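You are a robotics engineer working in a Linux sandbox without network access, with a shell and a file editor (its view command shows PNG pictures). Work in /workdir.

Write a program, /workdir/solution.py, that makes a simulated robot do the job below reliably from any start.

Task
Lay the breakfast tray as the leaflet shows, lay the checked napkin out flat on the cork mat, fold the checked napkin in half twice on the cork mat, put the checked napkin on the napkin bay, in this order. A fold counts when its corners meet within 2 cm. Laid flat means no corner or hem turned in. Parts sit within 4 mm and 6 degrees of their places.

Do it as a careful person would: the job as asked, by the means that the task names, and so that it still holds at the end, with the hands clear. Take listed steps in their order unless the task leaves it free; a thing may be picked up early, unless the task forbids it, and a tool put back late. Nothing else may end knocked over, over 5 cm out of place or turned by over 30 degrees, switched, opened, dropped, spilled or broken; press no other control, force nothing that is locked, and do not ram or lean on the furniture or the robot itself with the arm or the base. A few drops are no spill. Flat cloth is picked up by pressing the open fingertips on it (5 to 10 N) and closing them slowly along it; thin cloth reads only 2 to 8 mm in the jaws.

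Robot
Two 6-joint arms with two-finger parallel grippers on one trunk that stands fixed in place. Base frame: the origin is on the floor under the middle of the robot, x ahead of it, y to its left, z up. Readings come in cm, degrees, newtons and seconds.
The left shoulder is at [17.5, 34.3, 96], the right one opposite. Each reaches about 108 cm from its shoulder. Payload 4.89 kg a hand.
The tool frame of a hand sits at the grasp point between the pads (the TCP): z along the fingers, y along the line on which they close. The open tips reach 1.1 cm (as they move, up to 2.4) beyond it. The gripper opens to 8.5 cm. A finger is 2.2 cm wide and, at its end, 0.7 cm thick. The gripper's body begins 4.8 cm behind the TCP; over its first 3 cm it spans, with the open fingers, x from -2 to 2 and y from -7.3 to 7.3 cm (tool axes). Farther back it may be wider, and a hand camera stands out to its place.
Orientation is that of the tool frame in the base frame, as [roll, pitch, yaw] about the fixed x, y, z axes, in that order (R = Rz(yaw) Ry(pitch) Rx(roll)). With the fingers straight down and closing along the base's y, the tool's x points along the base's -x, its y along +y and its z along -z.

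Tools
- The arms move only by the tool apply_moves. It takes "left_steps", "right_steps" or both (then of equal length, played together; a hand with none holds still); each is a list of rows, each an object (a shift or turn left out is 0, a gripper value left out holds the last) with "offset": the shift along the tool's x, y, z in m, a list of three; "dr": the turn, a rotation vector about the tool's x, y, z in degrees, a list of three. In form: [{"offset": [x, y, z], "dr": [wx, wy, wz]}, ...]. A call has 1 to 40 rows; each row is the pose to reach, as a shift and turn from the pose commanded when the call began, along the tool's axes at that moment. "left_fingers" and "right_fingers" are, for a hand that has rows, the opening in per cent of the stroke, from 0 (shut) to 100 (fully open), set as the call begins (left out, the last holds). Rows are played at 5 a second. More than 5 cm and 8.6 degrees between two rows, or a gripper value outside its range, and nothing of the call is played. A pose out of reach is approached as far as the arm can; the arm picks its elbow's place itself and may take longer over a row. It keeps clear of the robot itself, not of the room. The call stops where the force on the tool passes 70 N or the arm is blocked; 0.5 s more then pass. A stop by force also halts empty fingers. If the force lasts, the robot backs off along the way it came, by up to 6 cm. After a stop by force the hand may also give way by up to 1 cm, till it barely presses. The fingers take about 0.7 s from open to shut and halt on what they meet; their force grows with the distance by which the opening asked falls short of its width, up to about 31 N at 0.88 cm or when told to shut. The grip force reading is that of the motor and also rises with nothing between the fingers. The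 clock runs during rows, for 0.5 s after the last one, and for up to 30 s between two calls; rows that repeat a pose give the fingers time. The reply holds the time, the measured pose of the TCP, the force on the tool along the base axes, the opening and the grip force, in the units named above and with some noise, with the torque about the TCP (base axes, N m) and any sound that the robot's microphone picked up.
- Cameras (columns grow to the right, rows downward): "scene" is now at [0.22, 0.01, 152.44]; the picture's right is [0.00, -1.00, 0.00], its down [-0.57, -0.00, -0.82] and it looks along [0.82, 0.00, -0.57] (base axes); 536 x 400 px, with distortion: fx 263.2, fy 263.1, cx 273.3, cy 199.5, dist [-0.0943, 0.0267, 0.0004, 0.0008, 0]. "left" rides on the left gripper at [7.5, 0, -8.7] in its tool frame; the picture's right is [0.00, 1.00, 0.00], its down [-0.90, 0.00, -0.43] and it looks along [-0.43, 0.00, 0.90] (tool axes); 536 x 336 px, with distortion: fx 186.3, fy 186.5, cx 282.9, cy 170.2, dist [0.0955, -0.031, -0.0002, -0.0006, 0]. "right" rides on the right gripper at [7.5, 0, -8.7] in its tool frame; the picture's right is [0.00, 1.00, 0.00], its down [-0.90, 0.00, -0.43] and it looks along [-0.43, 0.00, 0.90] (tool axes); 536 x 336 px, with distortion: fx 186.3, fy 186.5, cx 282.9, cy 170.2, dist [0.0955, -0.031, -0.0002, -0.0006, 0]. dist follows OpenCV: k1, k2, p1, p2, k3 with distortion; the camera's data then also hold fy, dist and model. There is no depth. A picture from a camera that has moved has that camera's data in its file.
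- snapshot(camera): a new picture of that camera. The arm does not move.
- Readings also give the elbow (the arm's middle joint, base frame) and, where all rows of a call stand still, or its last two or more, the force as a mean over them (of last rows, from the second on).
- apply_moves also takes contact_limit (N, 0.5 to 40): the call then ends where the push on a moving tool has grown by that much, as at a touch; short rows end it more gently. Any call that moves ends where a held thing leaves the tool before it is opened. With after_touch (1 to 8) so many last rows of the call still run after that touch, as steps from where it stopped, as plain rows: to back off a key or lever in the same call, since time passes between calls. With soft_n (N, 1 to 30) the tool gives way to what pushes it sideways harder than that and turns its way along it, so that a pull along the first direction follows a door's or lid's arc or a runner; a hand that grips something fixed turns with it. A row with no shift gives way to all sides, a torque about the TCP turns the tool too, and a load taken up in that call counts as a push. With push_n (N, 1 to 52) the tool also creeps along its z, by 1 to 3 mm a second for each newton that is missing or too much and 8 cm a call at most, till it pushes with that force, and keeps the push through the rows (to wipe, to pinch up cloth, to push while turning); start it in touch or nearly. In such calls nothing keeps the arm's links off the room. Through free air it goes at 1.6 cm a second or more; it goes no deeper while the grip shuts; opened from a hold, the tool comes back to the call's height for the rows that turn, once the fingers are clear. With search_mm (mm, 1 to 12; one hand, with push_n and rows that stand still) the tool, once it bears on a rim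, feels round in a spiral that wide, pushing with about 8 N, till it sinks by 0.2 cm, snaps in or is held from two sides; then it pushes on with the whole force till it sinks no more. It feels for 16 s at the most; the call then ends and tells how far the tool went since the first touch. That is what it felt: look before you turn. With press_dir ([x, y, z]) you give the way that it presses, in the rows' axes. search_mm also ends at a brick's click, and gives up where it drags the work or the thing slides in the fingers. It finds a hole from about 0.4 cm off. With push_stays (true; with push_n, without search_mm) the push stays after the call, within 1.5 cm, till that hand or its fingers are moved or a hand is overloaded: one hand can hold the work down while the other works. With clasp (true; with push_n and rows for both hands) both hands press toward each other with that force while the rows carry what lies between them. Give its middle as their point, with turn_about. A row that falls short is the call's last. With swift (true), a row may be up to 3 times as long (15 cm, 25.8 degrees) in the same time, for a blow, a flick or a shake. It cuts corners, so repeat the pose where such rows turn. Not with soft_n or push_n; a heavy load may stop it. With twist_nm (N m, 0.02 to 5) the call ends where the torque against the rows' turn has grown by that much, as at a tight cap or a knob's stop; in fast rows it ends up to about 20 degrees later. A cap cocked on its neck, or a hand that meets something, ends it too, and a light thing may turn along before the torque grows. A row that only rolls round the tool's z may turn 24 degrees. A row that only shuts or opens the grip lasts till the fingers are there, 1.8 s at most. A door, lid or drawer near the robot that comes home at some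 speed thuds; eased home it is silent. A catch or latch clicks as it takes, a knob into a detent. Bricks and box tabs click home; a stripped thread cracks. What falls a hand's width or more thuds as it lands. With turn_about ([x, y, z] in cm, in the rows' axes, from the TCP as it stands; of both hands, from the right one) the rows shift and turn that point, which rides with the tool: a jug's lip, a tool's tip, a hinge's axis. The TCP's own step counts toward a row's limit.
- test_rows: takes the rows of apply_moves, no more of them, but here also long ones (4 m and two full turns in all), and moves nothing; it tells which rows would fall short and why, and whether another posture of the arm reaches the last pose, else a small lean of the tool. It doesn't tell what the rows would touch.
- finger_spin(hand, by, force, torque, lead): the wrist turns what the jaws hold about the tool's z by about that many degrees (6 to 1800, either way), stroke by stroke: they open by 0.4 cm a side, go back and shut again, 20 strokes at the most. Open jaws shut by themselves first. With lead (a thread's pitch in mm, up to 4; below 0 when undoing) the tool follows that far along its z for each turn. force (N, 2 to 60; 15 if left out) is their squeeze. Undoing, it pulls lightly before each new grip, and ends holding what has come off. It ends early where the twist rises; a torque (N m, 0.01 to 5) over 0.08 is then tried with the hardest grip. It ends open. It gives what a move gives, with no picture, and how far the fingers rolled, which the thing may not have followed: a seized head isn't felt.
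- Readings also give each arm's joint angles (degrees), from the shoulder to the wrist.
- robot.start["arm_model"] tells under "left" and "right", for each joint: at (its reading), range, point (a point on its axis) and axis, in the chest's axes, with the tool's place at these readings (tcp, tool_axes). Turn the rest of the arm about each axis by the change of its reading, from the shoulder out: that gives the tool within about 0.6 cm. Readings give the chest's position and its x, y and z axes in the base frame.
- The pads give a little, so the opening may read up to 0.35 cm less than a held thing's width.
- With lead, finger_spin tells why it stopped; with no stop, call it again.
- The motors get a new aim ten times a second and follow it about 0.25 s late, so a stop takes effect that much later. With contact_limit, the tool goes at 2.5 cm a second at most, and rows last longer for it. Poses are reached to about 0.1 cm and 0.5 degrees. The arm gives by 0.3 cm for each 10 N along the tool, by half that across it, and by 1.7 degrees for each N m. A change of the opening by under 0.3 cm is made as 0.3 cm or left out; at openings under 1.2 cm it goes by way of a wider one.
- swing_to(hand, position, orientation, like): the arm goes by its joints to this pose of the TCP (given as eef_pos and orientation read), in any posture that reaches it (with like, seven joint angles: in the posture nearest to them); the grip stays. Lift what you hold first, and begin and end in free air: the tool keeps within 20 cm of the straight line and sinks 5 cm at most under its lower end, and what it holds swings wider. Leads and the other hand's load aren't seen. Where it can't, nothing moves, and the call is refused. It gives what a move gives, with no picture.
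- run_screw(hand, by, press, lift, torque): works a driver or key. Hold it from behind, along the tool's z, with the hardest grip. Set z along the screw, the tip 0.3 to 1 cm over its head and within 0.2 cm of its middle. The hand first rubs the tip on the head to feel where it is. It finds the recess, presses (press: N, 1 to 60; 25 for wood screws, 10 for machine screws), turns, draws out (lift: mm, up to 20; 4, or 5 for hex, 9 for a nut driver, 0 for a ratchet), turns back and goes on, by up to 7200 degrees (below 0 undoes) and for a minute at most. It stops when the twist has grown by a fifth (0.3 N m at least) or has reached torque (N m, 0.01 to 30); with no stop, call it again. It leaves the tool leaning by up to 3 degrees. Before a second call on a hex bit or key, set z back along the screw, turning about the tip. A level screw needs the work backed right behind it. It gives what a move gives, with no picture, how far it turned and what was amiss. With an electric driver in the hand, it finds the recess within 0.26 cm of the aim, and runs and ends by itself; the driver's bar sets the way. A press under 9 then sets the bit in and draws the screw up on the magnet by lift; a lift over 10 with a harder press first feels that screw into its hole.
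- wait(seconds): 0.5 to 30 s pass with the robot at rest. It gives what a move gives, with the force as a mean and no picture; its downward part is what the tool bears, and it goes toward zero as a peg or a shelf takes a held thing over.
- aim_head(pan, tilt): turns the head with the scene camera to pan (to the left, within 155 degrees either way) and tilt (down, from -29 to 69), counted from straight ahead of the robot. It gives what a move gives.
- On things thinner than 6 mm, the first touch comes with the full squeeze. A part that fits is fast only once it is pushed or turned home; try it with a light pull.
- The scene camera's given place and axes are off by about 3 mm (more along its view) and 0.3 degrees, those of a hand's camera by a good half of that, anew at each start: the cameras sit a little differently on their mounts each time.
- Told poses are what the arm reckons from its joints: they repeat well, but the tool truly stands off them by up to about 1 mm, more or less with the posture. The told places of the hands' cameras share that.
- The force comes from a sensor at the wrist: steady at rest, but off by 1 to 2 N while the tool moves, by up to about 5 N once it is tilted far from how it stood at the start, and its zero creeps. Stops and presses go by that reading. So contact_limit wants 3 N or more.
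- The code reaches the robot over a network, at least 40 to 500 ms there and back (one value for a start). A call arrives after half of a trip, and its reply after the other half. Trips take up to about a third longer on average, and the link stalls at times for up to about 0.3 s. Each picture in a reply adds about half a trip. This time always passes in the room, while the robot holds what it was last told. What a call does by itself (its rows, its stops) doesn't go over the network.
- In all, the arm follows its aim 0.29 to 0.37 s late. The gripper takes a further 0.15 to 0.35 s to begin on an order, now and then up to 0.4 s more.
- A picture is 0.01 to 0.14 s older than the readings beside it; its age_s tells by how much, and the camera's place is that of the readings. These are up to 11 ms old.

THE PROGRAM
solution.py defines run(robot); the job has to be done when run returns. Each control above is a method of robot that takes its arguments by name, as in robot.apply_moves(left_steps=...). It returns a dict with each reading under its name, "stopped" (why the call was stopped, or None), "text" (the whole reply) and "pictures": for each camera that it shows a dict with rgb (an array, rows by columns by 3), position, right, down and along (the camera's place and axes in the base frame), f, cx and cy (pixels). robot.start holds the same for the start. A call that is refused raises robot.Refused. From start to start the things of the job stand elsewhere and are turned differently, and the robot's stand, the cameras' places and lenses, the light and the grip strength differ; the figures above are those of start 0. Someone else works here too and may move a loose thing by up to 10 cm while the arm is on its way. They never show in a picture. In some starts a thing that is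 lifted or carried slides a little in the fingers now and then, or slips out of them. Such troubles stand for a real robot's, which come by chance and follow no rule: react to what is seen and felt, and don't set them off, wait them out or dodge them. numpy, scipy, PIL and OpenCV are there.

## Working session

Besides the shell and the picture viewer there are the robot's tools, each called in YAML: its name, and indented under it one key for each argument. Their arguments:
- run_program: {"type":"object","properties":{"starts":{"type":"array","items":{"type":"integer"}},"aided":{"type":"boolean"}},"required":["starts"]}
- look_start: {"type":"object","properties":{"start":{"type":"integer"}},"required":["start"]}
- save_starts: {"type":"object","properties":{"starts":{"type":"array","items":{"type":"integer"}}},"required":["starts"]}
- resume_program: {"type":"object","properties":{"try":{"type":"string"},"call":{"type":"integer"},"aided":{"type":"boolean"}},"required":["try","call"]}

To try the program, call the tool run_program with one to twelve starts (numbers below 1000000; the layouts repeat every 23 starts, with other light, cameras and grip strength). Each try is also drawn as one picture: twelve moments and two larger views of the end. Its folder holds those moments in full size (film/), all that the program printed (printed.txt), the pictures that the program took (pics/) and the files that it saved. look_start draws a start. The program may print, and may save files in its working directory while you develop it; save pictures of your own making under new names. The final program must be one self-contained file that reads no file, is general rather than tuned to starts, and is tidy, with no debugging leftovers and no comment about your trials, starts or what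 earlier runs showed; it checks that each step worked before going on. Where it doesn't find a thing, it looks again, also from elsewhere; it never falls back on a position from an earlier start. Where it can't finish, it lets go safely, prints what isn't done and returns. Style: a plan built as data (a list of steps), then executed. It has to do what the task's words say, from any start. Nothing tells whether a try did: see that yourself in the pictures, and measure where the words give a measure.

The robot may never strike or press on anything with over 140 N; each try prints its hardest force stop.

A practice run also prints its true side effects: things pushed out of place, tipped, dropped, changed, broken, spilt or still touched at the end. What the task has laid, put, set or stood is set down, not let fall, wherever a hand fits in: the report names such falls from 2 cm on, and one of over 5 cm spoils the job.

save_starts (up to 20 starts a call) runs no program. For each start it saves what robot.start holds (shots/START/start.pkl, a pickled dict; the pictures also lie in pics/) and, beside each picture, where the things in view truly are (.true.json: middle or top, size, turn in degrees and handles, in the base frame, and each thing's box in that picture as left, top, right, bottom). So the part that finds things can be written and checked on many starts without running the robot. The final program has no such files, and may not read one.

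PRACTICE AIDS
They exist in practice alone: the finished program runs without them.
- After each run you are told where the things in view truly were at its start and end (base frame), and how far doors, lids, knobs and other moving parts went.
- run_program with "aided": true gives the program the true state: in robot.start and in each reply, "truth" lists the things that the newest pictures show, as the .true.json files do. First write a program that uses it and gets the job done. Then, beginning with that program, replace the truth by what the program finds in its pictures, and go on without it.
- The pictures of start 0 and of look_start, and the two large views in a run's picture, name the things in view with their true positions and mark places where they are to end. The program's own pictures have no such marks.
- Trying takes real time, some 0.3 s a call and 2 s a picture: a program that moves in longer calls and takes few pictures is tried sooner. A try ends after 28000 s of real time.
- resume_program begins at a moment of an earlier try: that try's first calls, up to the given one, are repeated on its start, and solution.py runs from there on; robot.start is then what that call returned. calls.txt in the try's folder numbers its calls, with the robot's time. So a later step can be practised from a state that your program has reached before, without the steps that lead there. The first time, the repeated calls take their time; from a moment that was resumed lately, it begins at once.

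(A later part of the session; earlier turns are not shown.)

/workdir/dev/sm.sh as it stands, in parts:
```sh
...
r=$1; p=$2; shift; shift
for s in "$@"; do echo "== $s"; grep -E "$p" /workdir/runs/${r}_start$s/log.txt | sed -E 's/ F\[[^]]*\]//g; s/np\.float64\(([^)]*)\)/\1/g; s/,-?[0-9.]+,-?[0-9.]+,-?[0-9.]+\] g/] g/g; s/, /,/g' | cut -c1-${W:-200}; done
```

run_program:
  starts: [318,319,320,321,322,323,324,325,326,327,328,329]
  aided: true

```text
start 318: the program ran to its end; ended at 822 s after 340 calls; force stops 0; side effects: none; picture: runs/058_start318/film.png
truly, at the start (base frame, cm): juice glass middle [97.7, 40.4, 78.2], turned -6.0 degrees; salt shaker middle [92.0, 34.5, 77.6], turned -6.0 degrees; marmalade pot middle [87.2, 41.8, 76.6], turned -6.0 degrees; egg cup middle [78.7, 43.5, 76.3], turned 167.0 degrees; marmalade pot lid middle [78.9, 35.9, 75.8], turned 5.0 degrees; boiled egg middle [69.7, 38.0, 77.5], turned -6.0 degrees; checked napkin middle [82.1, -14.7, 75.9], its own corners [[76.4, -14.1, 74.1], [86.2, -22.4, 74.2], [79.3, -19.0, 76.4], [74.5, -4.8, 74.2]], 17% lying open; cork mat top [85.0, -17.0, 74.0], turned -90.0 degrees; napkin bay top [76.6, 17.5, 74.6], turned -90.0 degrees; crockery tray middle [84.0, 39.4, 75.0], turned -96.0 degrees; breakfast tray middle [85.0, 17.5, 74.9], turned -90.0 degrees
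truly, at the end (base frame, cm): juice glass middle [97.7, 40.4, 78.2], turned -6.0 degrees; salt shaker middle [92.0, 34.5, 77.6], turned -6.0 degrees; marmalade pot middle [87.2, 41.8, 76.6], turned -6.0 degrees; marmalade pot lid middle [78.9, 35.9, 75.8], turned 5.0 degrees; checked napkin middle [73.6, -4.2, 74.3], its own corners [[66.9, 3.7, 74.1], [66.2, 3.3, 74.6], [66.3, 3.4, 74.5], [67.4, 3.9, 74.7]], 26% lying open; cork mat top [85.0, -17.0, 74.0], turned -90.0 degrees; napkin bay top [76.6, 17.5, 74.6], turned -90.0 degrees; breakfast tray middle [85.0, 17.5, 74.9], turned -90.0 degrees; crank tray middle [99.0, -17.5, 50.6], turned -90.0 degrees
cut

start 319: the program ran to its end; ended at 821 s after 354 calls; force stops 0; side effects: bt napkin is still touched; picture: runs/058_start319/film.png
truly, at the start (base frame, cm): juice glass middle [97.9, 49.9, 78.2], turned 2.0 degrees; salt shaker middle [93.1, 43.3, 77.6], turned 2.0 degrees; marmalade pot middle [87.4, 49.8, 76.6], turned 2.0 degrees; egg cup middle [77.2, 49.8, 76.3], turned 2.0 degrees; marmalade pot lid middle [82.1, 43.8, 75.8], turned 2.0 degrees; boiled egg middle [70.6, 43.7, 77.5], turned 2.0 degrees; checked napkin middle [90.1, -8.4, 76.0], its own corners [[84.8, -6.1, 74.1], [89.3, -18.0, 74.3], [89.4, -2.3, 76.9], [89.7, 4.5, 74.1]], 20% lying open; cork mat top [85.0, -7.0, 74.0], turned -90.0 degrees; napkin bay top [76.6, 27.5, 74.6], turned -90.0 degrees
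truly, at the end (base frame, cm): juice glass middle [97.9, 49.9, 78.2], turned 2.0 degrees; checked napkin middle [85.2, -18.8, 75.0], its own corners [[95.5, -19.6, 75.7], [73.5, -11.8, 74.7], [73.3, -12.5, 74.3], [95.3, -19.9, 75.9]], 27% lying open; cork mat top [85.0, -7.0, 74.0], turned -90.0 degrees; napkin bay top [76.6, 27.5, 74.6], turned -90.0 degrees; breakfast tray middle [85.0, 27.5, 74.9], turned -90.0 degrees
fold the napkin in half again: the fingers do not hold 2 layers
fold the napkin in half again: the fingers do not hold 2 layers
fold the napkin in half again: the fingers do not hold 2 layers
fold the napkin in half again: the napkin does not slide to the table's edge
cut

start 320: the program ran to its end; ended at 821 s after 374 calls; force stops 0; side effects: none; picture: runs/058_start320/film.png
truly, at the start (base frame, cm): juice glass middle [98.4, 39.6, 78.2], turned 0.0 degrees; salt shaker middle [93.4, 33.1, 77.6], turned 0.0 degrees; marmalade pot middle [87.9, 39.9, 76.6], turned 0.0 degrees; egg cup middle [76.3, 42.0, 76.3], turned 79.0 degrees; marmalade pot lid middle [82.4, 34.0, 75.8], turned 0.0 degrees; boiled egg middle [70.9, 34.2, 77.5], turned 0.0 degrees; checked napkin middle [83.0, -19.9, 76.0], its own corners [[77.8, -16.4, 74.1], [83.7, -28.6, 74.3], [79.5, -22.9, 78.0], [79.0, -9.0, 74.1]], 17% lying open; cork mat top [85.0, -17.0, 74.0], turned -90.0 degrees; napkin bay top [76.6, 17.5, 74.6], turned -90.0 degrees
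truly, at the end (base frame, cm): juice glass middle [98.4, 39.6, 78.2], turned 0.0 degrees; marmalade pot middle [87.9, 39.9, 76.6], turned 0.0 degrees; egg cup middle [76.3, 42.0, 76.3], turned 79.0 degrees; marmalade pot lid middle [82.4, 34.0, 75.8], turned 0.0 degrees; boiled egg middle [70.9, 34.2, 77.5], turned 0.0 degrees; checked napkin middle [80.1, -19.2, 74.1], its own corners [[96.3, -4.6, 74.5], [66.3, -4.0, 74.4], [64.0, -34.2, 74.1], [95.1, -34.9, 75.0]], 98% lying open; cork mat top [85.0, -17.0, 74.0], turned -90.0 degrees; napkin bay top [76.6, 17.5, 74.6], turned -90.0 degrees; breakfast tray middle [85.0, 17.5, 74.9], turned -90.0 degrees; crockery tray middle [84.9, 37.2, 75.0], turned -90.0 degrees
cut

start 321: the program ran to its end; ended at 821 s after 392 calls; force stops 0; side effects: none; picture: runs/058_start321/film.png
truly, at the start (base frame, cm): juice glass middle [98.5, 58.2, 78.2], turned 4.0 degrees; salt shaker middle [94.0, 51.3, 77.6], turned 4.0 degrees; marmalade pot middle [88.0, 57.6, 76.6], turned 4.0 degrees; egg cup middle [77.8, 57.1, 76.3], turned 4.0 degrees; marmalade pot lid middle [83.0, 51.3, 75.8], turned 4.0 degrees; boiled egg middle [71.5, 50.7, 77.5], turned 4.0 degrees; checked napkin middle [83.1, 4.0, 76.0], its own corners [[77.6, 4.3, 74.1], [88.3, -3.8, 74.4], [82.1, -2.2, 78.1], [74.8, 13.9, 74.1]], 18% lying open; cork mat top [85.0, -2.0, 74.0], turned -90.0 degrees; napkin bay top [76.6, 32.5, 74.6], turned -90.0 degrees
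truly, at the end (base frame, cm): juice glass middle [98.5, 58.2, 78.2], turned 4.0 degrees; salt shaker middle [94.0, 51.3, 77.6], turned 4.0 degrees; marmalade pot middle [88.0, 57.6, 76.6], turned 4.0 degrees; egg cup middle [77.8, 57.1, 76.3], turned 4.0 degrees; marmalade pot lid middle [83.0, 51.3, 75.8], turned 4.0 degrees; boiled egg middle [71.5, 50.7, 77.5], turned 4.0 degrees; checked napkin middle [75.9, 32.7, 74.9], its own corners [[69.1, 40.3, 75.6], [69.7, 40.5, 75.6], [68.8, 40.1, 74.7], [68.9, 40.4, 75.5]], 26% lying open; cork mat top [85.0, -2.0, 74.0], turned -90.0 degrees; napkin bay top [76.6, 32.5, 74.6], turned -90.0 degrees; breakfast tray middle [85.0, 32.5, 74.9], turned -90.0 degrees; crockery tray middle [85.2, 54.7, 75.0], turned -86.0 degrees
laying the napkin out anew: no corner of the napkin is within reach
cut

start 322: the program ran to its end; ended at 821 s after 344 calls; force stops 0; side effects: none; picture: runs/058_start322/film.png
truly, at the start (base frame, cm): juice glass middle [98.5, 51.9, 78.2], turned -1.0 degrees; salt shaker middle [93.3, 45.5, 77.6], turned -1.0 degrees; marmalade pot middle [88.0, 52.3, 76.6], turned -1.0 degrees; egg cup middle [79.9, 51.8, 76.3], turned 94.0 degrees; marmalade pot lid middle [84.5, 45.3, 75.9], turned 177.0 degrees; boiled egg middle [70.9, 47.0, 77.5], turned -1.0 degrees; checked napkin middle [82.2, -10.0, 76.2], its own corners [[75.4, -9.8, 74.1], [85.2, -18.0, 74.3], [80.0, -14.5, 78.3], [72.6, -2.9, 74.1]], 19% lying open; cork mat top [85.0, -7.0, 74.0], turned -90.0 degrees; napkin bay top [76.6, 27.5, 74.6], turned -90.0 degrees
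truly, at the end (base frame, cm): checked napkin middle [83.8, -10.2, 74.2], its own corners [[67.8, -25.5, 74.7], [69.0, 4.8, 74.1], [99.6, 5.4, 74.6], [98.5, -24.9, 75.3]], 96% lying open; cork mat top [85.0, -7.0, 74.0], turned -90.0 degrees
laying the napkin out anew: stopped in row 17 (right hand): the held thing left the tool; the commanded pose is now the measured one
laying the napkin out anew: the napkin is not in the fingers
cut

start 323: the program ran to its end; ended at 821 s after 359 calls; force stops 0; side effects: bt napkin is still touched; picture: runs/058_start323/film.png
truly, at the start (base frame, cm): juice glass middle [98.3, 45.7, 78.2], turned -14.0 degrees; salt shaker middle [91.9, 40.6, 77.6], turned -14.0 degrees; marmalade pot middle [88.2, 48.5, 76.6], turned -14.0 degrees; egg cup middle [78.4, 51.2, 76.3], turned -14.0 degrees; marmalade pot lid middle [78.3, 43.9, 75.8], turned 48.0 degrees; boiled egg middle [70.3, 47.1, 77.5], turned -14.0 degrees; checked napkin middle [89.4, -8.8, 75.8], its own corners [[84.2, -9.1, 74.1], [95.1, -15.8, 74.4], [87.2, -9.2, 78.3], [81.5, 0.1, 74.1]], 17% lying open; cork mat top [85.0, -12.0, 74.0], turned -90.0 degrees; napkin bay top [76.6, 22.5, 74.6], turned -90.0 degrees; crockery tray middle [84.6, 46.6, 75.0], turned -104.0 degrees
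truly, at the end (base frame, cm): juice glass middle [98.3, 45.7, 78.2], turned -14.0 degrees; marmalade pot middle [88.2, 48.5, 76.6], turned -14.0 degrees; egg cup middle [78.4, 51.2, 76.3], turned -14.0 degrees; marmalade pot lid middle [78.3, 43.9, 75.8], turned 48.0 degrees; boiled egg middle [70.3, 47.1, 77.5], turned -14.0 degrees; checked napkin middle [74.9, -22.0, 74.4], its own corners [[96.0, -25.9, 78.2], [68.6, -15.7, 74.2], [58.7, -22.7, 66.9], [67.4, -23.1, 74.3]], 34% lying open; cork mat top [85.0, -12.0, 74.0], turned -90.0 degrees; napkin bay top [76.6, 22.5, 74.6], turned -90.0 degrees; breakfast tray middle [85.0, 22.5, 74.9], turned -90.0 degrees; crockery tray middle [84.6, 46.6, 75.0], turned -104.0 degrees
cut

start 324: the program ran to its end; ended at 804 s after 398 calls; force stops 0; side effects: bt napkin on the floor; picture: runs/058_start324/film.png
truly, at the start (base frame, cm): juice glass middle [98.3, 52.0, 78.2], turned -5.0 degrees; salt shaker middle [92.7, 46.0, 77.6], turned -5.0 degrees; marmalade pot middle [87.9, 53.2, 76.6], turned -5.0 degrees; egg cup middle [77.7, 54.4, 76.3], turned -5.0 degrees; marmalade pot lid middle [78.9, 47.3, 75.8], turned 166.0 degrees; boiled egg middle [70.4, 49.1, 77.5], turned -5.0 degrees; checked napkin middle [81.3, -11.5, 76.0], its own corners [[75.5, -8.2, 74.1], [80.9, -20.1, 74.2], [77.2, -13.6, 78.2], [76.3, 0.2, 74.1]], 20% lying open; cork mat top [85.0, -7.0, 74.0], turned -90.0 degrees; napkin bay top [76.6, 27.5, 74.6], turned -90.0 degrees
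truly, at the end (base frame, cm): juice glass middle [98.3, 52.0, 78.2], turned -5.0 degrees; salt shaker middle [92.7, 46.0, 77.6], turned -5.0 degrees; marmalade pot middle [87.9, 53.2, 76.6], turned -5.0 degrees; egg cup middle [77.7, 54.4, 76.3], turned -5.0 degrees; marmalade pot lid middle [78.9, 47.3, 75.8], turned 166.0 degrees; boiled egg middle [70.4, 49.1, 77.5], turned -5.0 degrees; checked napkin middle [61.6, -11.7, 1.1], its own corners [[59.6, -17.2, 0.1], [70.3, -15.3, 1.7], [55.0, 8.4, 0.2], [64.2, -11.9, 0.8]], 33% lying open; cork mat top [85.0, -7.0, 74.0], turned -90.0 degrees; napkin bay top [76.6, 27.5, 74.6], turned -90.0 degrees; breakfast tray middle [85.0, 27.5, 74.9], turned -90.0 degrees; crockery tray middle [84.6, 50.8, 75.0], turned -95.0 degrees
draw back: no hand reaches the napkin to slide it
laying the napkin out anew: stopped in row 29 (right hand): the held thing left the tool; the commanded pose is now the measured one
spread: the napkin is not to be seen on the mat

start 325: the program ran to its end; ended at 824 s after 393 calls; force stops 0; side effects: bt napkin is still touched; picture: runs/058_start325/film.png
truly, at the start (base frame, cm): juice glass middle [98.2, 40.7, 78.2], turned -2.0 degrees; salt shaker middle [93.0, 34.4, 77.6], turned -2.0 degrees; marmalade pot middle [87.7, 41.2, 76.6], turned -2.0 degrees; egg cup middle [80.7, 43.5, 76.3], turned 34.0 degrees; marmalade pot lid middle [82.0, 35.5, 75.8], turned -2.0 degrees; boiled egg middle [70.5, 36.1, 77.5], turned -2.0 degrees; checked napkin middle [89.6, -21.3, 76.0], its own corners [[84.6, -18.4, 74.1], [87.0, -31.7, 74.3], [88.9, -22.5, 81.1], [93.2, -10.5, 74.1]], 19% lying open; cork mat top [85.0, -17.0, 74.0], turned -90.0 degrees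; napkin bay top [76.6, 17.5, 74.6], turned -90.0 degrees
truly, at the end (base frame, cm): juice glass middle [98.2, 40.7, 78.2], turned -2.0 degrees; checked napkin middle [77.5, -4.3, 75.8], its own corners [[68.2, 3.7, 76.0], [76.7, 2.8, 82.9], [76.9, 2.6, 82.7], [67.6, 3.2, 75.5]], 30% lying open; cork mat top [85.0, -17.0, 74.0], turned -90.0 degrees; breakfast tray middle [85.0, 17.5, 74.9], turned -90.0 degrees; thumb nut middle [90.8, -11.0, 51.0], turned 0.0 degrees; thumb nut middle [90.8, -5.0, 51.0], turned 0.0 degrees; setting wheel middle [90.8, -17.5, 50.8], turned -90.0 degrees; coffee mill case middle [99.0, 8.5, 57.2], turned -90.0 degrees; lock collar middle [90.8, -24.0, 50.8], turned -90.0 degrees; half lid middle [97.0, -6.5, 51.6], turned -90.0 degrees; half lid middle [97.0, -17.5, 51.6], turned -90.0 degrees; crockery tray middle [84.6, 38.6, 75.0], turned -92.0 degrees; grip cap middle [90.8, -30.0, 51.0], turned 0.0 degrees; crank tray middle [99.0, -17.5, 50.6], turned -90.0 degrees; crank nut middle [97.5, -26.0, 51.2], turned 0.0 degrees; mill crank middle [104.0, -17.7, 52.5], turned -90.0 degrees
cut

start 326: the program ran to its end; ended at 821 s after 367 calls; force stops 0; side effects: none; picture: runs/058_start326/film.png
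truly, at the start (base frame, cm): juice glass middle [98.1, 48.2, 78.2], turned 1.0 degrees; salt shaker middle [93.2, 41.6, 77.6], turned 1.0 degrees; marmalade pot middle [87.6, 48.2, 76.6], turned 1.0 degrees; egg cup middle [77.4, 48.4, 76.3], turned 1.0 degrees; marmalade pot lid middle [82.2, 42.2, 75.8], turned 1.0 degrees; boiled egg middle [70.7, 42.3, 77.5], turned 1.0 degrees; checked napkin middle [82.1, -15.5, 75.8], its own corners [[75.9, -15.2, 74.1], [84.4, -24.1, 74.2], [94.5, -18.2, 74.1], [78.9, -3.4, 74.1]], 26% lying open; cork mat top [85.0, -12.0, 74.0], turned -90.0 degrees; napkin bay top [76.6, 22.5, 74.6], turned -90.0 degrees
truly, at the end (base frame, cm): juice glass middle [98.1, 48.2, 78.2], turned 1.0 degrees; marmalade pot middle [87.6, 48.2, 76.6], turned 1.0 degrees; egg cup middle [77.4, 48.4, 76.3], turned 1.0 degrees; marmalade pot lid middle [82.2, 42.2, 75.8], turned 1.0 degrees; boiled egg middle [70.7, 42.3, 77.5], turned 1.0 degrees; checked napkin middle [81.3, -15.6, 74.1], its own corners [[97.7, -1.1, 74.3], [95.7, -31.1, 75.4], [66.3, -28.0, 74.7], [66.6, 0.4, 74.1]], 97% lying open; cork mat top [85.0, -12.0, 74.0], turned -90.0 degrees; napkin bay top [76.6, 22.5, 74.6], turned -90.0 degrees; breakfast tray middle [85.0, 22.5, 74.9], turned -90.0 degrees; crockery tray middle [84.7, 45.5, 75.0], turned -89.0 degrees
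cut

start 327: the program ran to its end; ended at 821 s after 394 calls; force stops 0; side effects: none; picture: runs/058_start327/film.png
truly, at the start (base frame, cm): juice glass middle [98.1, 51.6, 78.2], turned -3.0 degrees; salt shaker middle [92.7, 45.4, 77.6], turned -3.0 degrees; marmalade pot middle [87.6, 52.5, 76.6], turned -3.0 degrees; egg cup middle [77.4, 53.4, 76.3], turned -3.0 degrees; marmalade pot lid middle [82.2, 45.7, 75.9], turned -32.0 degrees; boiled egg middle [70.3, 47.8, 77.5], turned -4.0 degrees; checked napkin middle [86.0, -9.3, 76.0], its own corners [[79.9, -6.3, 74.1], [86.5, -18.1, 74.2], [86.1, -10.1, 80.0], [81.4, 2.1, 74.1]], 20% lying open; cork mat top [85.0, -7.0, 74.0], turned -90.0 degrees; napkin bay top [76.6, 27.5, 74.6], turned -90.0 degrees; crockery tray middle [84.4, 49.9, 75.0], turned -94.0 degrees; breakfast tray middle [85.0, 27.5, 74.9], turned -90.0 degrees
truly, at the end (base frame, cm): egg cup middle [77.4, 53.4, 76.3], turned -3.0 degrees; marmalade pot lid middle [82.2, 45.7, 75.9], turned -32.0 degrees; boiled egg middle [70.3, 47.8, 77.5], turned -4.0 degrees; checked napkin middle [82.1, -16.9, 74.6], its own corners [[65.5, -8.7, 74.8], [68.7, -18.2, 74.8], [89.8, -19.7, 74.1], [79.9, -14.1, 74.1]], 45% lying open; cork mat top [85.0, -7.0, 74.0], turned -90.0 degrees; napkin bay top [76.6, 27.5, 74.6], turned -90.0 degrees; breakfast tray middle [85.0, 27.5, 74.9], turned -90.0 degrees; crockery tray middle [84.4, 49.9, 75.0], turned -94.0 degrees
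laying the napkin out anew: the arm fell short
cut

start 328: the program ran to its end; ended at 821 s after 396 calls; force stops 0; side effects: none; picture: runs/058_start328/film.png
truly, at the start (base frame, cm): juice glass middle [102.6, 48.8, 78.2], turned 6.0 degrees; salt shaker middle [98.3, 41.8, 77.6], turned 6.0 degrees; marmalade pot middle [92.1, 47.9, 76.6], turned 6.0 degrees; egg cup middle [82.0, 47.1, 76.3], turned 6.0 degrees; marmalade pot lid middle [87.3, 41.4, 75.8], turned 6.0 degrees; boiled egg middle [75.8, 40.4, 77.5], turned 6.0 degrees; checked napkin middle [87.2, -10.1, 75.9], its own corners [[80.8, -7.4, 74.1], [88.0, -18.9, 74.3], [84.6, -14.7, 78.1], [81.0, 1.2, 74.1]], 20% lying open; napkin bay top [81.6, 22.5, 74.6], turned -90.0 degrees
truly, at the end (base frame, cm): salt shaker middle [98.3, 41.8, 77.6], turned 6.0 degrees; checked napkin middle [87.3, -14.3, 74.1], its own corners [[103.5, -28.2, 74.7], [100.9, -0.7, 74.9], [71.4, 0.7, 74.1], [72.7, -30.0, 74.1]], 97% lying open; cork mat top [90.0, -12.0, 74.0], turned -90.0 degrees; napkin bay top [81.6, 22.5, 74.6], turned -90.0 degrees; breakfast tray middle [90.0, 22.5, 74.9], turned -90.0 degrees; breakfast leaflet middle [124.4, 9.8, 87.3], turned -98.0 degrees; crank tray middle [104.0, -12.5, 50.6], turned -90.0 degrees
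laying the napkin out anew: no corner of the napkin is within reach
fold the napkin in half: the fingers do not catch the cloth
fold the napkin in half: the napkin does not lie as it should
cut

start 329: the program ran to its end; ended at 822 s after 377 calls; force stops 0; side effects: none; picture: runs/058_start329/film.png
truly, at the start (base frame, cm): juice glass middle [100.3, 40.7, 78.2], turned -10.0 degrees; salt shaker middle [94.3, 35.2, 77.6], turned -10.0 degrees; marmalade pot middle [90.0, 42.7, 76.6], turned -10.0 degrees; egg cup middle [80.0, 44.8, 76.3], turned -10.0 degrees; marmalade pot lid middle [83.6, 37.9, 75.8], turned -10.0 degrees; boiled egg middle [72.3, 40.0, 77.5], turned -10.0 degrees; checked napkin middle [92.3, -18.9, 76.2], its own corners [[86.8, -18.8, 74.1], [96.8, -26.9, 74.4], [91.0, -24.7, 77.2], [86.3, -8.1, 74.1]], 18% lying open; cork mat top [85.0, -17.0, 74.0], turned -90.0 degrees; napkin bay top [76.6, 17.5, 74.6], turned -90.0 degrees
truly, at the end (base frame, cm): juice glass middle [100.3, 40.7, 78.2], turned -10.0 degrees; marmalade pot middle [90.0, 42.7, 76.6], turned -10.0 degrees; egg cup middle [80.0, 44.8, 76.3], turned -10.0 degrees; marmalade pot lid middle [83.6, 37.9, 75.8], turned -10.0 degrees; boiled egg middle [72.3, 40.0, 77.5], turned -10.0 degrees; checked napkin middle [91.1, -19.7, 74.5], its own corners [[77.0, -25.7, 76.5], [89.8, -2.5, 74.0], [82.9, -11.5, 74.2], [96.7, -24.2, 76.6]], 44% lying open; cork mat top [85.0, -17.0, 74.0], turned -90.0 degrees; napkin bay top [76.6, 17.5, 74.6], turned -90.0 degrees; breakfast tray middle [85.0, 17.5, 74.9], turned -90.0 degrees; crockery tray middle [86.6, 40.6, 75.0], turned -100.0 degrees
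cut
```

```bash
cd /workdir/runs; for s in 318 319 320 321 322 323 324 325 326 327 328 329; do echo "== $s"; grep -E "DONE (lay|flat|check)|END|TROUBLE|open heap|survey|AFTER|FORCED|combed|drawn back" 058_start$s/log.txt | sed -E 's/\[\[[0-9.]+,-?[0-9.]+,[0-9.]+\].*\]\] ([0-9.]+)$/\1/; s/ [lr] \[.*g[0-9./]+//' | cut -c1-150 | awk '{printf "%s | ", $0} END {print ""}' | sed -E 's/ c[0-9]+\]/]/g; s/:  / /g' | cut -c1-1500; done
```

```text
== 318
[27.6] survey 160 0.17 | [30.7] open heap 1.3 | [91.0] survey 561 0.58 | [141.0] survey 957 0.98 | [161.8] combed 1.7: 0.99 | [186.5] combed 1.2: 0.99 | [210.1] combed 1.1: 0.99 | [225.6] DONE lay the napkin out flat 0.98 | [228.9] survey 964 0.98 | [228.9] FORCED [[99.26, -2.98], [68.04, -3.62], [68.36, -34.65], [98.97, -34.03]] [31.05, 31.23, 31.03, 30.61] [-0.01, 0.17, 0.27, 0.2] [1.77, -1. | [243.4] drawn back [ 1.8 -1.8] 0.98 | [250.8] survey 965 0.98 | [250.8] AFTER 965.16 [[97.72, -1.38], [66.29, -1.88], [67.09, -33.16], [97.59, -32.07]] [30.69, 31.44, 31.29, 30.52] [0.03, 0.25, 0.11, 0.1] | [253.3] survey 962 0.98 | [272.9] combed 1.0: 0.98 | [286.7] DONE flat again 0.98 | [479.6] END planar 1.0 3d 1.3 267 [15.7 16.  16.4 16.3] [-0.5  0.1] 0.26 | [479.6] DONE check the napkin in the bay 0.26 | [513.8] survey 245 0.25 | [516.9] open heap 1.3 | [576.8] survey 694 0.71 | [623.0] survey 967 0.98 | [643.9] combed 1.2: 0.98 | [667.4] combed 1.0: 0.98 | [681.0] DONE lay the napkin out flat 0.98 | 
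== 319
[28.0] survey 203 0.2 | [32.0] open heap 1.3 | [102.8] survey 967 0.98 | [118.3] combed 1.5: 0.98 | [136.9] combed 1.9: 0.99 | [151.6] combed 1.4: 0.99 | [161.1] survey 972 0.98 | [207.5] survey 977 0.98 | [223.2] combed 1.2: 0.98 | [243.4] combed 1.4: 0.99 | [258.6] DONE lay the napkin out flat 0.99 | [411.1] TROUBLE fold the napkin in half again the fingers do not hold 2 layers | [447.8] TROUBLE fold the napkin in half again the fingers do not hold 2 layers | [484.4] TROUBLE fold the napkin in half again the fingers do not hold 2 layers | [496.7] survey 474 0.5 | [496.7] open heap 6.0 | [575.3] survey 563 0.55 | [620.5] survey 981 0.98 | [639.5] DONE lay the napkin out flat 0.98 | [775.1] TROUBLE fold the napkin in half again the napkin does not slide to the table's edge | [786.3] survey 492 0.51 | [786.3] open heap 6.0 | 
== 320
[25.0] survey 171 0.17 | [27.7] open heap 1.3 | [113.4] survey 938 0.94 | [159.4] survey 967 0.98 | [178.6] combed 1.4: 0.99 | [200.6] combed 1.1: 0.99 | [217.6] combed 1.2: 0.99 | [226.3] DONE lay the napkin out flat 0.99 | [229.3] survey 967 0.99 | [229.3] FORCED [[98.87, -3.85], [67.85, -2.51], [66.5, -33.88], [97.56, -34.29]] [30.47, 31.05, 31.4, 31.06] [-0.15, 0.7, 0.59, -0.15] [1.77, 1.7 | [239.0] drawn back [1.8 1.8] 0.98 | [242.4] survey 967 0.98 | [242.4] AFTER 966.59 [[97.13, -5.33], [66.37, -4.0], [64.69, -35.61], [95.81, -35.71]] [30.41, 30.78, 31.65, 31.12] [-0.04, 0.62, 0.69, -0.23] | [244.4] survey 967 0.98 | [262.1] combed 1.0: 0.98 | [274.5] DONE flat again 0.98 | [449.8] END planar 1.6 3d 2.0 259 [15.4 15.7 16.4 15.9] [-0.4 -0.2] 0.26 | [449.8] DONE check the napkin in the bay 0.26 | [485.1] survey 199 0.2 | [487.8] open heap 1.3 | [578.2] survey 501 0.51 | [578.2] open heap 1.3 | [673.1] survey 909 0.91 | [720.4] survey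 964 0.96 | [738.1] combed 1.1: 0.96 | [758.9] combed 1.7: 0.98 | [778.6] drawn back [-2.8  4.6] 0.98 | [793.6] combed 1.3: 0.99 | [813.8] drawn back [-2.7  3.4] 0.98 | 
== 321
[24.3] survey 177 0.18 | [26.9] open heap 1.3 | [78.0] survey 805 0.82 | [118.9] survey 955 0.97 | [132.8] combed 1.3: 0.98 | [150.0] combed 1.4: 0.98 | [161.8] DONE lay the napkin out flat 0.98 | [327.6] END planar 0.6 3d 0.9 263 [15.7 15.6 15.8 16.7] [-0.7  0. ] 0.26 | [327.6] DONE check the napkin in the bay 0.26 | [356.9] survey 248 0.25 | [360.3] open heap 1.3 | [389.7] TROUBLE no corner of the napkin is within reach | [399.1] survey 345 0.35 | [399.1] open heap 1.3 | [470.2] survey 952 0.98 | [484.1] combed 1.1: 0.98 | [500.6] combed 1.7: 0.98 | [514.0] combed 1.9: 0.98 | [522.3] survey 954 0.98 | [562.2] survey 954 0.97 | [576.4] combed 1.7: 0.98 | [593.0] combed 0.9: 0.98 | [612.1] combed 1.6: 0.98 | [617.7] DONE lay the napkin out flat 0.98 | [816.7] END planar 1.0 3d 1.3 260 [15.8 15.3 16.  16.4] [-1. -0.] 0.26 | [816.7] DONE check the napkin in the bay 0.26 | 
== 322
[25.7] survey 182 0.19 | [28.4] open heap 1.3 | [84.7] survey 788 0.8 | [109.3] TROUBLE stopped in row 17 (right hand): the held thing left the tool; the commanded pose is now the measured one | [127.3] survey 369 0.42 | [127.3] open heap 1.3 | [205.9] survey 389 0.4 | [205.9] open heap 6.0 | [284.4] survey 496 0.5 | [284.4] open heap 1.3 | [373.6] survey 489 0.49 | [373.6] open heap 6.0 | [423.5] TROUBLE the napkin is not in the fingers | [441.1] survey 355 0.38 | [441.1] open heap 6.0 | [518.4] survey 366 0.38 | [518.4] open heap 6.0 | [581.2] survey 256 0.27 | [584.0] open heap 6.0 | [674.3] survey 673 0.68 | [717.3] survey 944 0.96 | [732.2] combed 1.4: 0.96 | [749.6] combed 1.5: 0.96 | [763.0] DONE lay the napkin out flat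 0.96 | [766.9] survey 948 0.96 | [766.9] FORCED [[98.25, 5.84], [67.77, 6.7], [65.67, -23.85], [96.77, -24.73]] [30.6, 30.5, 30.62, 31.11] [-0.08, 0.42, 0.42, 0.1] [-1.77, 1.77] | [776.8] drawn back [-1.8  1.8] 0.96 | [780.3] survey 950 0.96 | [780.3] AFTER 950.0 [[98.64, 5.18], [68.5, 5.3], [67.15, -25.4], [98.21, -25.84]] [31.02, 30.15, 30.73, 31.07] [-0.13, 0.41, 0.33, 0.19] | [782.4] survey 951 0.96 | [802.4] combed 1.0: 0.96 | [815.2] DONE flat again 0.96 | 
== 323
[25.9] survey 164 0.17 | [28.8] open heap 1.3 | [87.2] survey 815 0.82 | [132.1] survey 967 0.98 | [147.4] combed 1.4: 0.98 | [165.6] combed 1.4: 0.98 | [187.1] combed 1.6: 0.97 | [193.2] DONE lay the napkin out flat 0.97 | [371.3] END planar 1.0 3d 1.6 260 [15.6 15.9 16.  15.7] [-0.8  0.2] 0.26 | [371.3] DONE check the napkin in the bay 0.26 | [404.6] survey 276 0.28 | [407.5] open heap 6.0 | [503.8] survey 966 0.98 | [518.9] combed 1.1: 0.99 | [536.9] combed 1.2: 0.98 | [550.0] DONE lay the napkin out flat 0.98 | [728.3] END planar 1.5 3d 1.9 263 [15.4 15.5 16.8 16.1] [-0.7  0.2] 0.27 | [728.3] DONE check the napkin in the bay 0.27 | [761.3] survey 260 0.26 | [764.1] open heap 6.0 | 
== 324
[24.0] survey 201 0.2 | [26.3] open heap 1.3 | [79.6] survey 758 0.76 | [120.8] survey 955 0.96 | [135.6] combed 1.4: 0.96 | [151.0] combed 1.5: 0.97 | [162.0] DONE lay the napkin out flat 0.97 | [164.5] survey 964 0.97 | [164.5] FORCED [[97.7, 6.0], [66.36, 4.15], [67.88, -26.9], [98.29, -24.8]] [30.8, 31.4, 31.09, 30.48] [0.35, 0.21, 0.63, -0.38] [-1.77, -1.77] | [164.5] TROUBLE draw back no hand reaches the napkin to slide it | [166.2] survey 962 0.97 | [166.2] AFTER 962.18 [[97.86, 5.99], [66.35, 4.13], [67.87, -26.92], [98.14, -24.83]] [30.82, 31.56, 31.09, 30.34] [0.59, 0.2, 0.56, -0.46] | [167.8] survey 963 0.97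 | [180.6] combed 1.1: 0.98 | [195.7] DONE flat again 0.98 | [353.9] END planar 0.4 3d 1.0 259 [15.7 15.7 16.  15.7] [-0.6 -0.6] 0.25 | [353.9] DONE check the napkin in the bay 0.25 | [387.9] survey 163 0.16 | [390.3] open heap 1.3 | [439.4] survey 506 0.51 | [439.4] open heap 1.3 | [492.6] survey 965 0.98 | [506.0] combed 1.3: 0.98 | [520.8] combed 1.1: 0.98 | [530.9] DONE lay the napkin out flat 0.98 | [684.2] END planar 0.9 3d 1.0 257 [15.5 15.5 16.  16.1] [-0.5  0.4] 0.26 | [684.2] DONE check the napkin in the bay 0.26 | [712.2] survey 221 0.22 | [714.5] open heap 1.3 | [765.2] survey 391 0.39 | [765.2] open heap 1.3 | [784.8] TROUBLE stopped in row 29 (right hand): the held thing left the tool; the commanded pose is now the measured one | [790.9] survey 0 0.33 | [796.9] survey 0 0.33 | [803.9] survey 0 0.33 | [803.9] TROUBLE spread the napkin is not to be s
== 325
[23.4] survey 191 0.19 | [25.6] open heap 1.3 | [93.0] survey 797 0.82 | [133.1] survey 958 0.97 | [151.0] combed 1.9: 0.97 | [172.1] combed 1.2: 0.97 | [191.6] combed 1.1: 0.98 | [202.6] DONE lay the napkin out flat 0.97 | [365.4] END planar 0.9 3d 1.0 259 [15.6 15.7 16.2 16. ] [-0.5 -0.1] 0.26 | [365.4] DONE check the napkin in the bay 0.26 | [398.0] survey 184 0.19 | [400.2] open heap 1.3 | [481.8] survey 504 0.51 | [481.8] open heap 1.3 | [558.8] survey 945 0.96 | [578.8] combed 1.9: 0.97 | [602.0] combed 1.4: 0.97 | [618.0] survey 956 0.97 | [657.8] survey 964 0.97 | [670.9] combed 1.0: 0.98 | [685.3] combed 1.4: 0.98 | [702.9] combed 1.2: 0.98 | [720.0] drawn back [-2.9  0.2] 0.98 | [726.5] DONE lay the napkin out flat 0.98 | 
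== 326
[26.9] survey 250 0.26 | [29.9] open heap 1.3 | [146.8] survey 586 0.6 | [146.8] open heap 1.3 | [207.7] survey 849 0.86 | [253.4] survey 954 0.97 | [268.8] combed 1.1: 0.97 | [287.4] combed 2.2: 0.97 | [304.3] drawn back [ 4.7 -3.4] 0.97 | [316.6] combed 1.6: 0.97 | [333.7] drawn back [ 5.5 -2.5] 0.97 | [340.8] survey 926 0.97 | [387.2] survey 953 0.97 | [407.0] combed 2.1: 0.98 | [421.3] combed 1.2: 0.98 | [443.8] combed 1.5: 0.98 | [460.6] drawn back [-3.  -3.3] 0.97 | [472.7] combed 2.1: 0.98 | [489.5] drawn back [-3.4 -2.9] 0.98 | [497.0] survey 965 0.98 | [543.7] survey 962 0.98 | [558.9] combed 1.1: 0.98 | [577.9] combed 2.1: 0.99 | [595.0] drawn back [ 5.7 -3. ] 0.97 | [607.5] combed 1.8: 0.97 | [625.0] drawn back [ 6.9 -4.2] 0.97 | [644.6] combed 1.5: 0.97 | [661.9] drawn back [ 1.2 -1.8] 0.97 | [675.2] combed 2.1: 0.97 | [692.2] drawn back [ 0.1 -2.4] 0.97 | [699.6] survey 951 0.97 | [745.9] survey 960 0.97 | [767.6] combed 2.0: 0.97 | [781.7] combed 1.2: 0.97 | [803.8] combed 1.9: 0.97 | [820.6] drawn back [-3.7 -3.3] 0.97 | 
== 327
[24.0] survey 204 0.2 | [26.4] open heap 1.3 | [78.2] survey 796 0.81 | [121.6] survey 958 0.97 | [135.7] combed 1.3: 0.98 | [152.2] combed 1.4: 0.98 | [164.0] DONE lay the napkin out flat 0.98 | [324.1] END planar 0.4 3d 0.7 266 [15.8 15.7 16.  16.7] [-0.6 -0. ] 0.26 | [324.1] DONE check the napkin in the bay 0.26 | [354.9] survey 294 0.29 | [357.1] open heap 6.0 | [406.7] survey 515 0.52 | [406.7] open heap 1.3 | [457.1] survey 742 0.75 | [497.8] survey 957 0.97 | [515.6] combed 1.7: 0.98 | [527.1] DONE lay the napkin out flat 0.98 | [680.1] END planar 0.7 3d 0.9 272 [16.  15.8 16.4 17. ] [-0.4 -0.1] 0.26 | [680.1] DONE check the napkin in the bay 0.26 | [707.7] survey 303 0.3 | [707.7] open heap 6.0 | [755.0] TROUBLE the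 arm fell short | [767.8] survey 306 0.33 | [767.8] open heap 6.0 | 
== 328
[24.4] survey 198 0.2 | [26.7] open heap 1.3 | [110.5] survey 953 0.97 | [123.3] combed 1.4: 0.98 | [135.2] combed 1.2: 0.98 | [151.1] combed 1.2: 0.98 | [162.8] DONE lay the napkin out flat 0.98 | [165.6] survey 955 0.98 | [165.6] FORCED [[101.44, 1.35], [70.75, 1.61], [71.11, -29.44], [102.1, -29.08]] [30.44, 30.69, 31.05, 30.99] [0.24, 0.36, 0.05, 0.02] [1.77, 1.77 | [174.2] drawn back [1.8 1.8] 0.98 | [177.4] survey 958 0.98 | [177.4] AFTER 958.25 [[100.33, -0.5], [69.92, 0.34], [69.38, -30.91], [100.41, -31.15]] [30.65, 30.42, 31.26, 31.03] [0.33, 0.32, 0.14, -0.07] | [179.2] survey 957 0.98 | [191.6] combed 1.0: 0.98 | [206.2] combed 1.0: 0.98 | [217.4] DONE flat again 0.98 | [380.3] END planar 0.5 3d 0.8 257 [15.4 14.9 16.  16.8] [-0.6  0. ] 0.26 | [380.3] DONE check the napkin in the bay 0.26 | [409.0] survey 304 0.3 | [409.0] open heap 6.0 | [443.6] TROUBLE no corner of the napkin is within reach | [452.4] survey 500 0.49 | [452.4] open heap 1.3 | [506.6] survey 561 0.56 | [546.1] survey 956 0.97 | [564.3] combed 1.8: 0.98 | [583.7] combed 1.3: 0.98 | [594.8] DONE lay the napkin out flat 0.98 | [638.8] TROUBLE fold the napkin in half the fingers do not catch the cloth | [657.5] survey 876 0.9 | [664.3] TROUBLE fold the napkin in half the napkin does not lie as it should | [676.1] survey 876 0.9 | [720.8] survey 946 0.97 | [738.1] combed 1.4: 0.97 | [758.2] combed 1.2: 0.97 | [773.7] survey 948 0.97 | [814.1] survey 955 0.97 | 
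== 329
[25.2] survey 182 0.18 | [27.8] open heap 1.3 | [80.9] survey 824 0.83 | [126.2] survey 958 0.97 | [145.3] combed 1.3: 0.97 | [166.6] combed 1.3: 0.97 | [178.7] DONE lay the napkin out flat 0.97 | [346.9] END planar 0.7 3d 1.5 256 [15.7 14.6 16.1 16.3] [-1.  -0.2] 0.25 | [346.9] DONE check the napkin in the bay 0.25 | [382.2] survey 174 0.18 | [385.7] open heap 1.3 | [439.3] survey 801 0.8 | [484.6] survey 966 0.98 | [498.5] combed 1.3: 0.98 | [515.1] combed 0.9: 0.98 | [527.1] DONE lay the napkin out flat 0.98 | [698.6] END planar 0.8 3d 1.2 259 [15.7 15.4 15.7 16.4] [-0.5 -0.2] 0.26 | [698.6] DONE check the napkin in the bay 0.26 | [732.5] survey 295 0.3 | [735.0] open heap 6.0 | [818.4] survey 440 0.44 | [818.4] open heap 1.3 | 
```

```bash
cd /workdir/runs; sed -n '/^\[253/,/^\[5[0]/p' 058_start326/log.txt | grep -E "corner|combed|drawn|quad|laid" | sed 's/  */ /g' | cut -c1-260 | head -50
```

```text
[253.4 c101] quad [[98.54, -0.18], [67.56, 0.4], [67.29, -30.7], [97.97, -30.97]] [30.79, 30.99, 31.1, 30.68] [0.47, 0.23, 0.72, 1.25]
[260.9 c104] corner 0 [1.1, 0.62, 0.32] [99.2 0.6]: [[67.7,0.8,74.1],[67.7,-30.2,74.1],[97.6,-28.1,74.3],[97.9,-0.8,74.9]] 0.97
[268.8 c107] combed 1.1: l [98.9,0.8,77.0,-45.9,29.4,-12.8] F[0.4,1.0,-0.3] g0.0/23.2 [[67.7,0.8,74.1],[67.7,-30.2,74.1],[97.6,-28.1,74.3],[98.7,0.0,74.9]] 0.97
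[275.0 c111] corner 0 [0.84, 0.56, 0.36] [99.2 0.7]: [[67.7,0.8,74.1],[67.7,-30.2,74.1],[97.6,-28.1,74.3],[98.4,-0.3,75.0]] 0.97
[278.9 c113] corner 3 [2.18, 1.15, 0.65] [ 99. -30.9]: [[67.7,0.8,74.1],[67.7,-30.2,74.1],[97.6,-28.1,74.3],[98.4,-0.3,75.0]] 0.97
[287.4 c116] combed 2.2: r [99.1,-30.5,76.7,44.1,7.8,0.9] F[0.2,-0.7,0.6] g0.0/29.5 [[70.0,-1.7,74.1],[70.2,-32.5,74.1],[100.9,-31.1,74.0],[100.7,-2.5,75.0]] 0.97
[304.3 c125] drawn back [ 4.7 -3.4]: [[67.0,-0.4,74.1],[68.3,-31.5,74.1],[98.2,-28.6,74.2],[97.9,-0.6,75.0]] 0.97
[308.3 c128] corner 3 [1.64, 0.96, 0.48] [ 99.5 -31.2]: [[67.0,-0.4,74.1],[68.3,-31.5,74.1],[98.2,-28.6,74.2],[97.9,-0.6,75.0]] 0.97
[316.6 c131] combed 1.6: r [99.6,-30.9,76.8,44.3,11.1,-4.8] F[-0.3,-1.2,0.4] g0.0/32.4 [[69.8,-2.8,74.1],[70.7,-33.6,74.1],[100.8,-31.0,74.0],[100.4,-3.0,75.0]] 0.97
[333.7 c140] drawn back [ 5.5 -2.5]: [[67.4,-3.1,74.1],[69.6,-34.2,74.0],[99.2,-30.5,74.1],[98.3,-2.6,75.0]] 0.97
[337.5 c143] corner 3 [1.58, 0.55, 0.6] [100.7 -33. ]: [[67.4,-3.1,74.1],[69.6,-34.2,74.0],[99.2,-30.5,74.1],[98.3,-2.6,75.0]] 0.97
[376.1 c157] laid 26.6: l [95.4,-0.6,77.7,-50.0,15.4,-18.3] F[0.3,1.1,0.1] g0.16/39.6 | r [95.6,-27.4,77.6,50.1,-0.0,0.0] F[-0.2,-0.7,0.5] g0.16/38.9 [[96.3,-1.7,75.7],[94.5,-27.7,74.8],[66.9,-26.2,74.9],[68.3,2.5,74.1]] 0.94
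[387.2 c163] quad [[98.76, -0.07], [68.29, 2.32], [65.87, -28.51], [96.64, -30.93]] [30.93, 30.56, 30.93, 30.87] [0.28, 0.23, 1.01, 1.37]
[394.6 c166] corner 0 [0.65, 0.6, 0.23] [99.5 0.2]: [[99.0,-0.3,74.2],[95.2,-28.9,75.4],[66.8,-26.2,74.9],[68.3,2.5,74.1]] 0.97
[398.5 c168] corner 3 [2.09, 0.35, 0.62] [ 97.3 -31. ]: [[99.0,-0.3,74.2],[95.2,-28.9,75.4],[66.8,-26.2,74.9],[68.3,2.5,74.1]] 0.97
[407.0 c171] combed 2.1: r [97.2,-30.8,76.8,40.9,3.6,-1.7] F[0.7,-1.4,0.1] g0.0/29.0 [[99.1,-0.2,74.2],[97.1,-31.0,74.0],[67.0,-26.4,74.9],[68.3,2.3,74.1]] 0.98
[413.1 c175] corner 3 [1.17, 0.32, 0.55] [ 97.5 -31.5]: [[99.1,-0.2,74.2],[96.5,-30.4,75.3],[67.0,-26.4,74.9],[68.3,2.3,74.1]] 0.98
[421.3 c178] combed 1.2: r [97.5,-31.2,76.8,41.1,3.9,-1.5] F[0.6,-0.5,0.4] g0.0/23.3 [[99.1,-0.2,74.2],[97.0,-31.0,74.3],[67.0,-26.4,74.9],[68.3,2.3,74.1]] 0.98
[427.7 c182] corner 3 [1.08, 0.31, 0.56] [ 97.5 -31.5]: [[99.1,-0.2,74.2],[96.6,-30.5,75.4],[67.0,-26.4,74.9],[68.3,2.3,74.1]] 0.98
[432.0 c184] corner 1 [0.47, 0.2, 0.42] [68. 2.6]: [[99.1,-0.2,74.2],[96.6,-30.5,75.4],[67.0,-26.4,74.9],[68.3,2.3,74.1]] 0.98
[435.3 c186] corner 2 [1.52, 0.29, 0.55] [ 65.7 -29. ]: [[99.1,-0.2,74.2],[96.6,-30.5,75.4],[67.0,-26.4,74.9],[68.3,2.3,74.1]] 0.98
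[443.8 c189] combed 1.5: r [65.9,-28.8,76.8,-49.6,0.0,0.4] F[1.8,-0.2,0.3] g0.0/30.5 [[96.4,-3.1,74.2],[93.5,-33.2,75.4],[65.2,-29.4,74.4],[65.7,-0.4,74.1]] 0.98
[460.6 c198] drawn back [-3. -3.3]: [[99.3,0.1,74.2],[96.2,-30.1,75.4],[67.5,-25.8,75.1],[68.3,2.7,74.1]] 0.97
[464.4 c201] corner 2 [2.12, 0.44, 0.57] [ 65.4 -28.4]: [[99.3,0.1,74.2],[96.2,-30.1,75.4],[67.5,-25.8,75.1],[68.3,2.7,74.1]] 0.97
[472.7 c204] combed 2.1: r [65.6,-28.2,76.8,-49.4,-0.2,-0.2] F[0.7,-0.1,0.2] g0.0/32.2 [[96.5,-2.8,74.2],[93.2,-32.8,75.4],[64.8,-28.7,74.6],[65.8,0.3,74.1]] 0.98
[489.5 c213] drawn back [-3.4 -2.9]: [[98.2,-1.1,74.2],[95.1,-31.4,75.4],[66.3,-27.2,75.0],[67.2,1.4,74.1]] 0.98
[493.5 c216] corner 2 [2.18, 0.3, 0.48] [ 64.2 -29.8]: [[98.2,-1.1,74.2],[95.1,-31.4,75.4],[66.3,-27.2,75.0],[67.2,1.4,74.1]] 0.98
```

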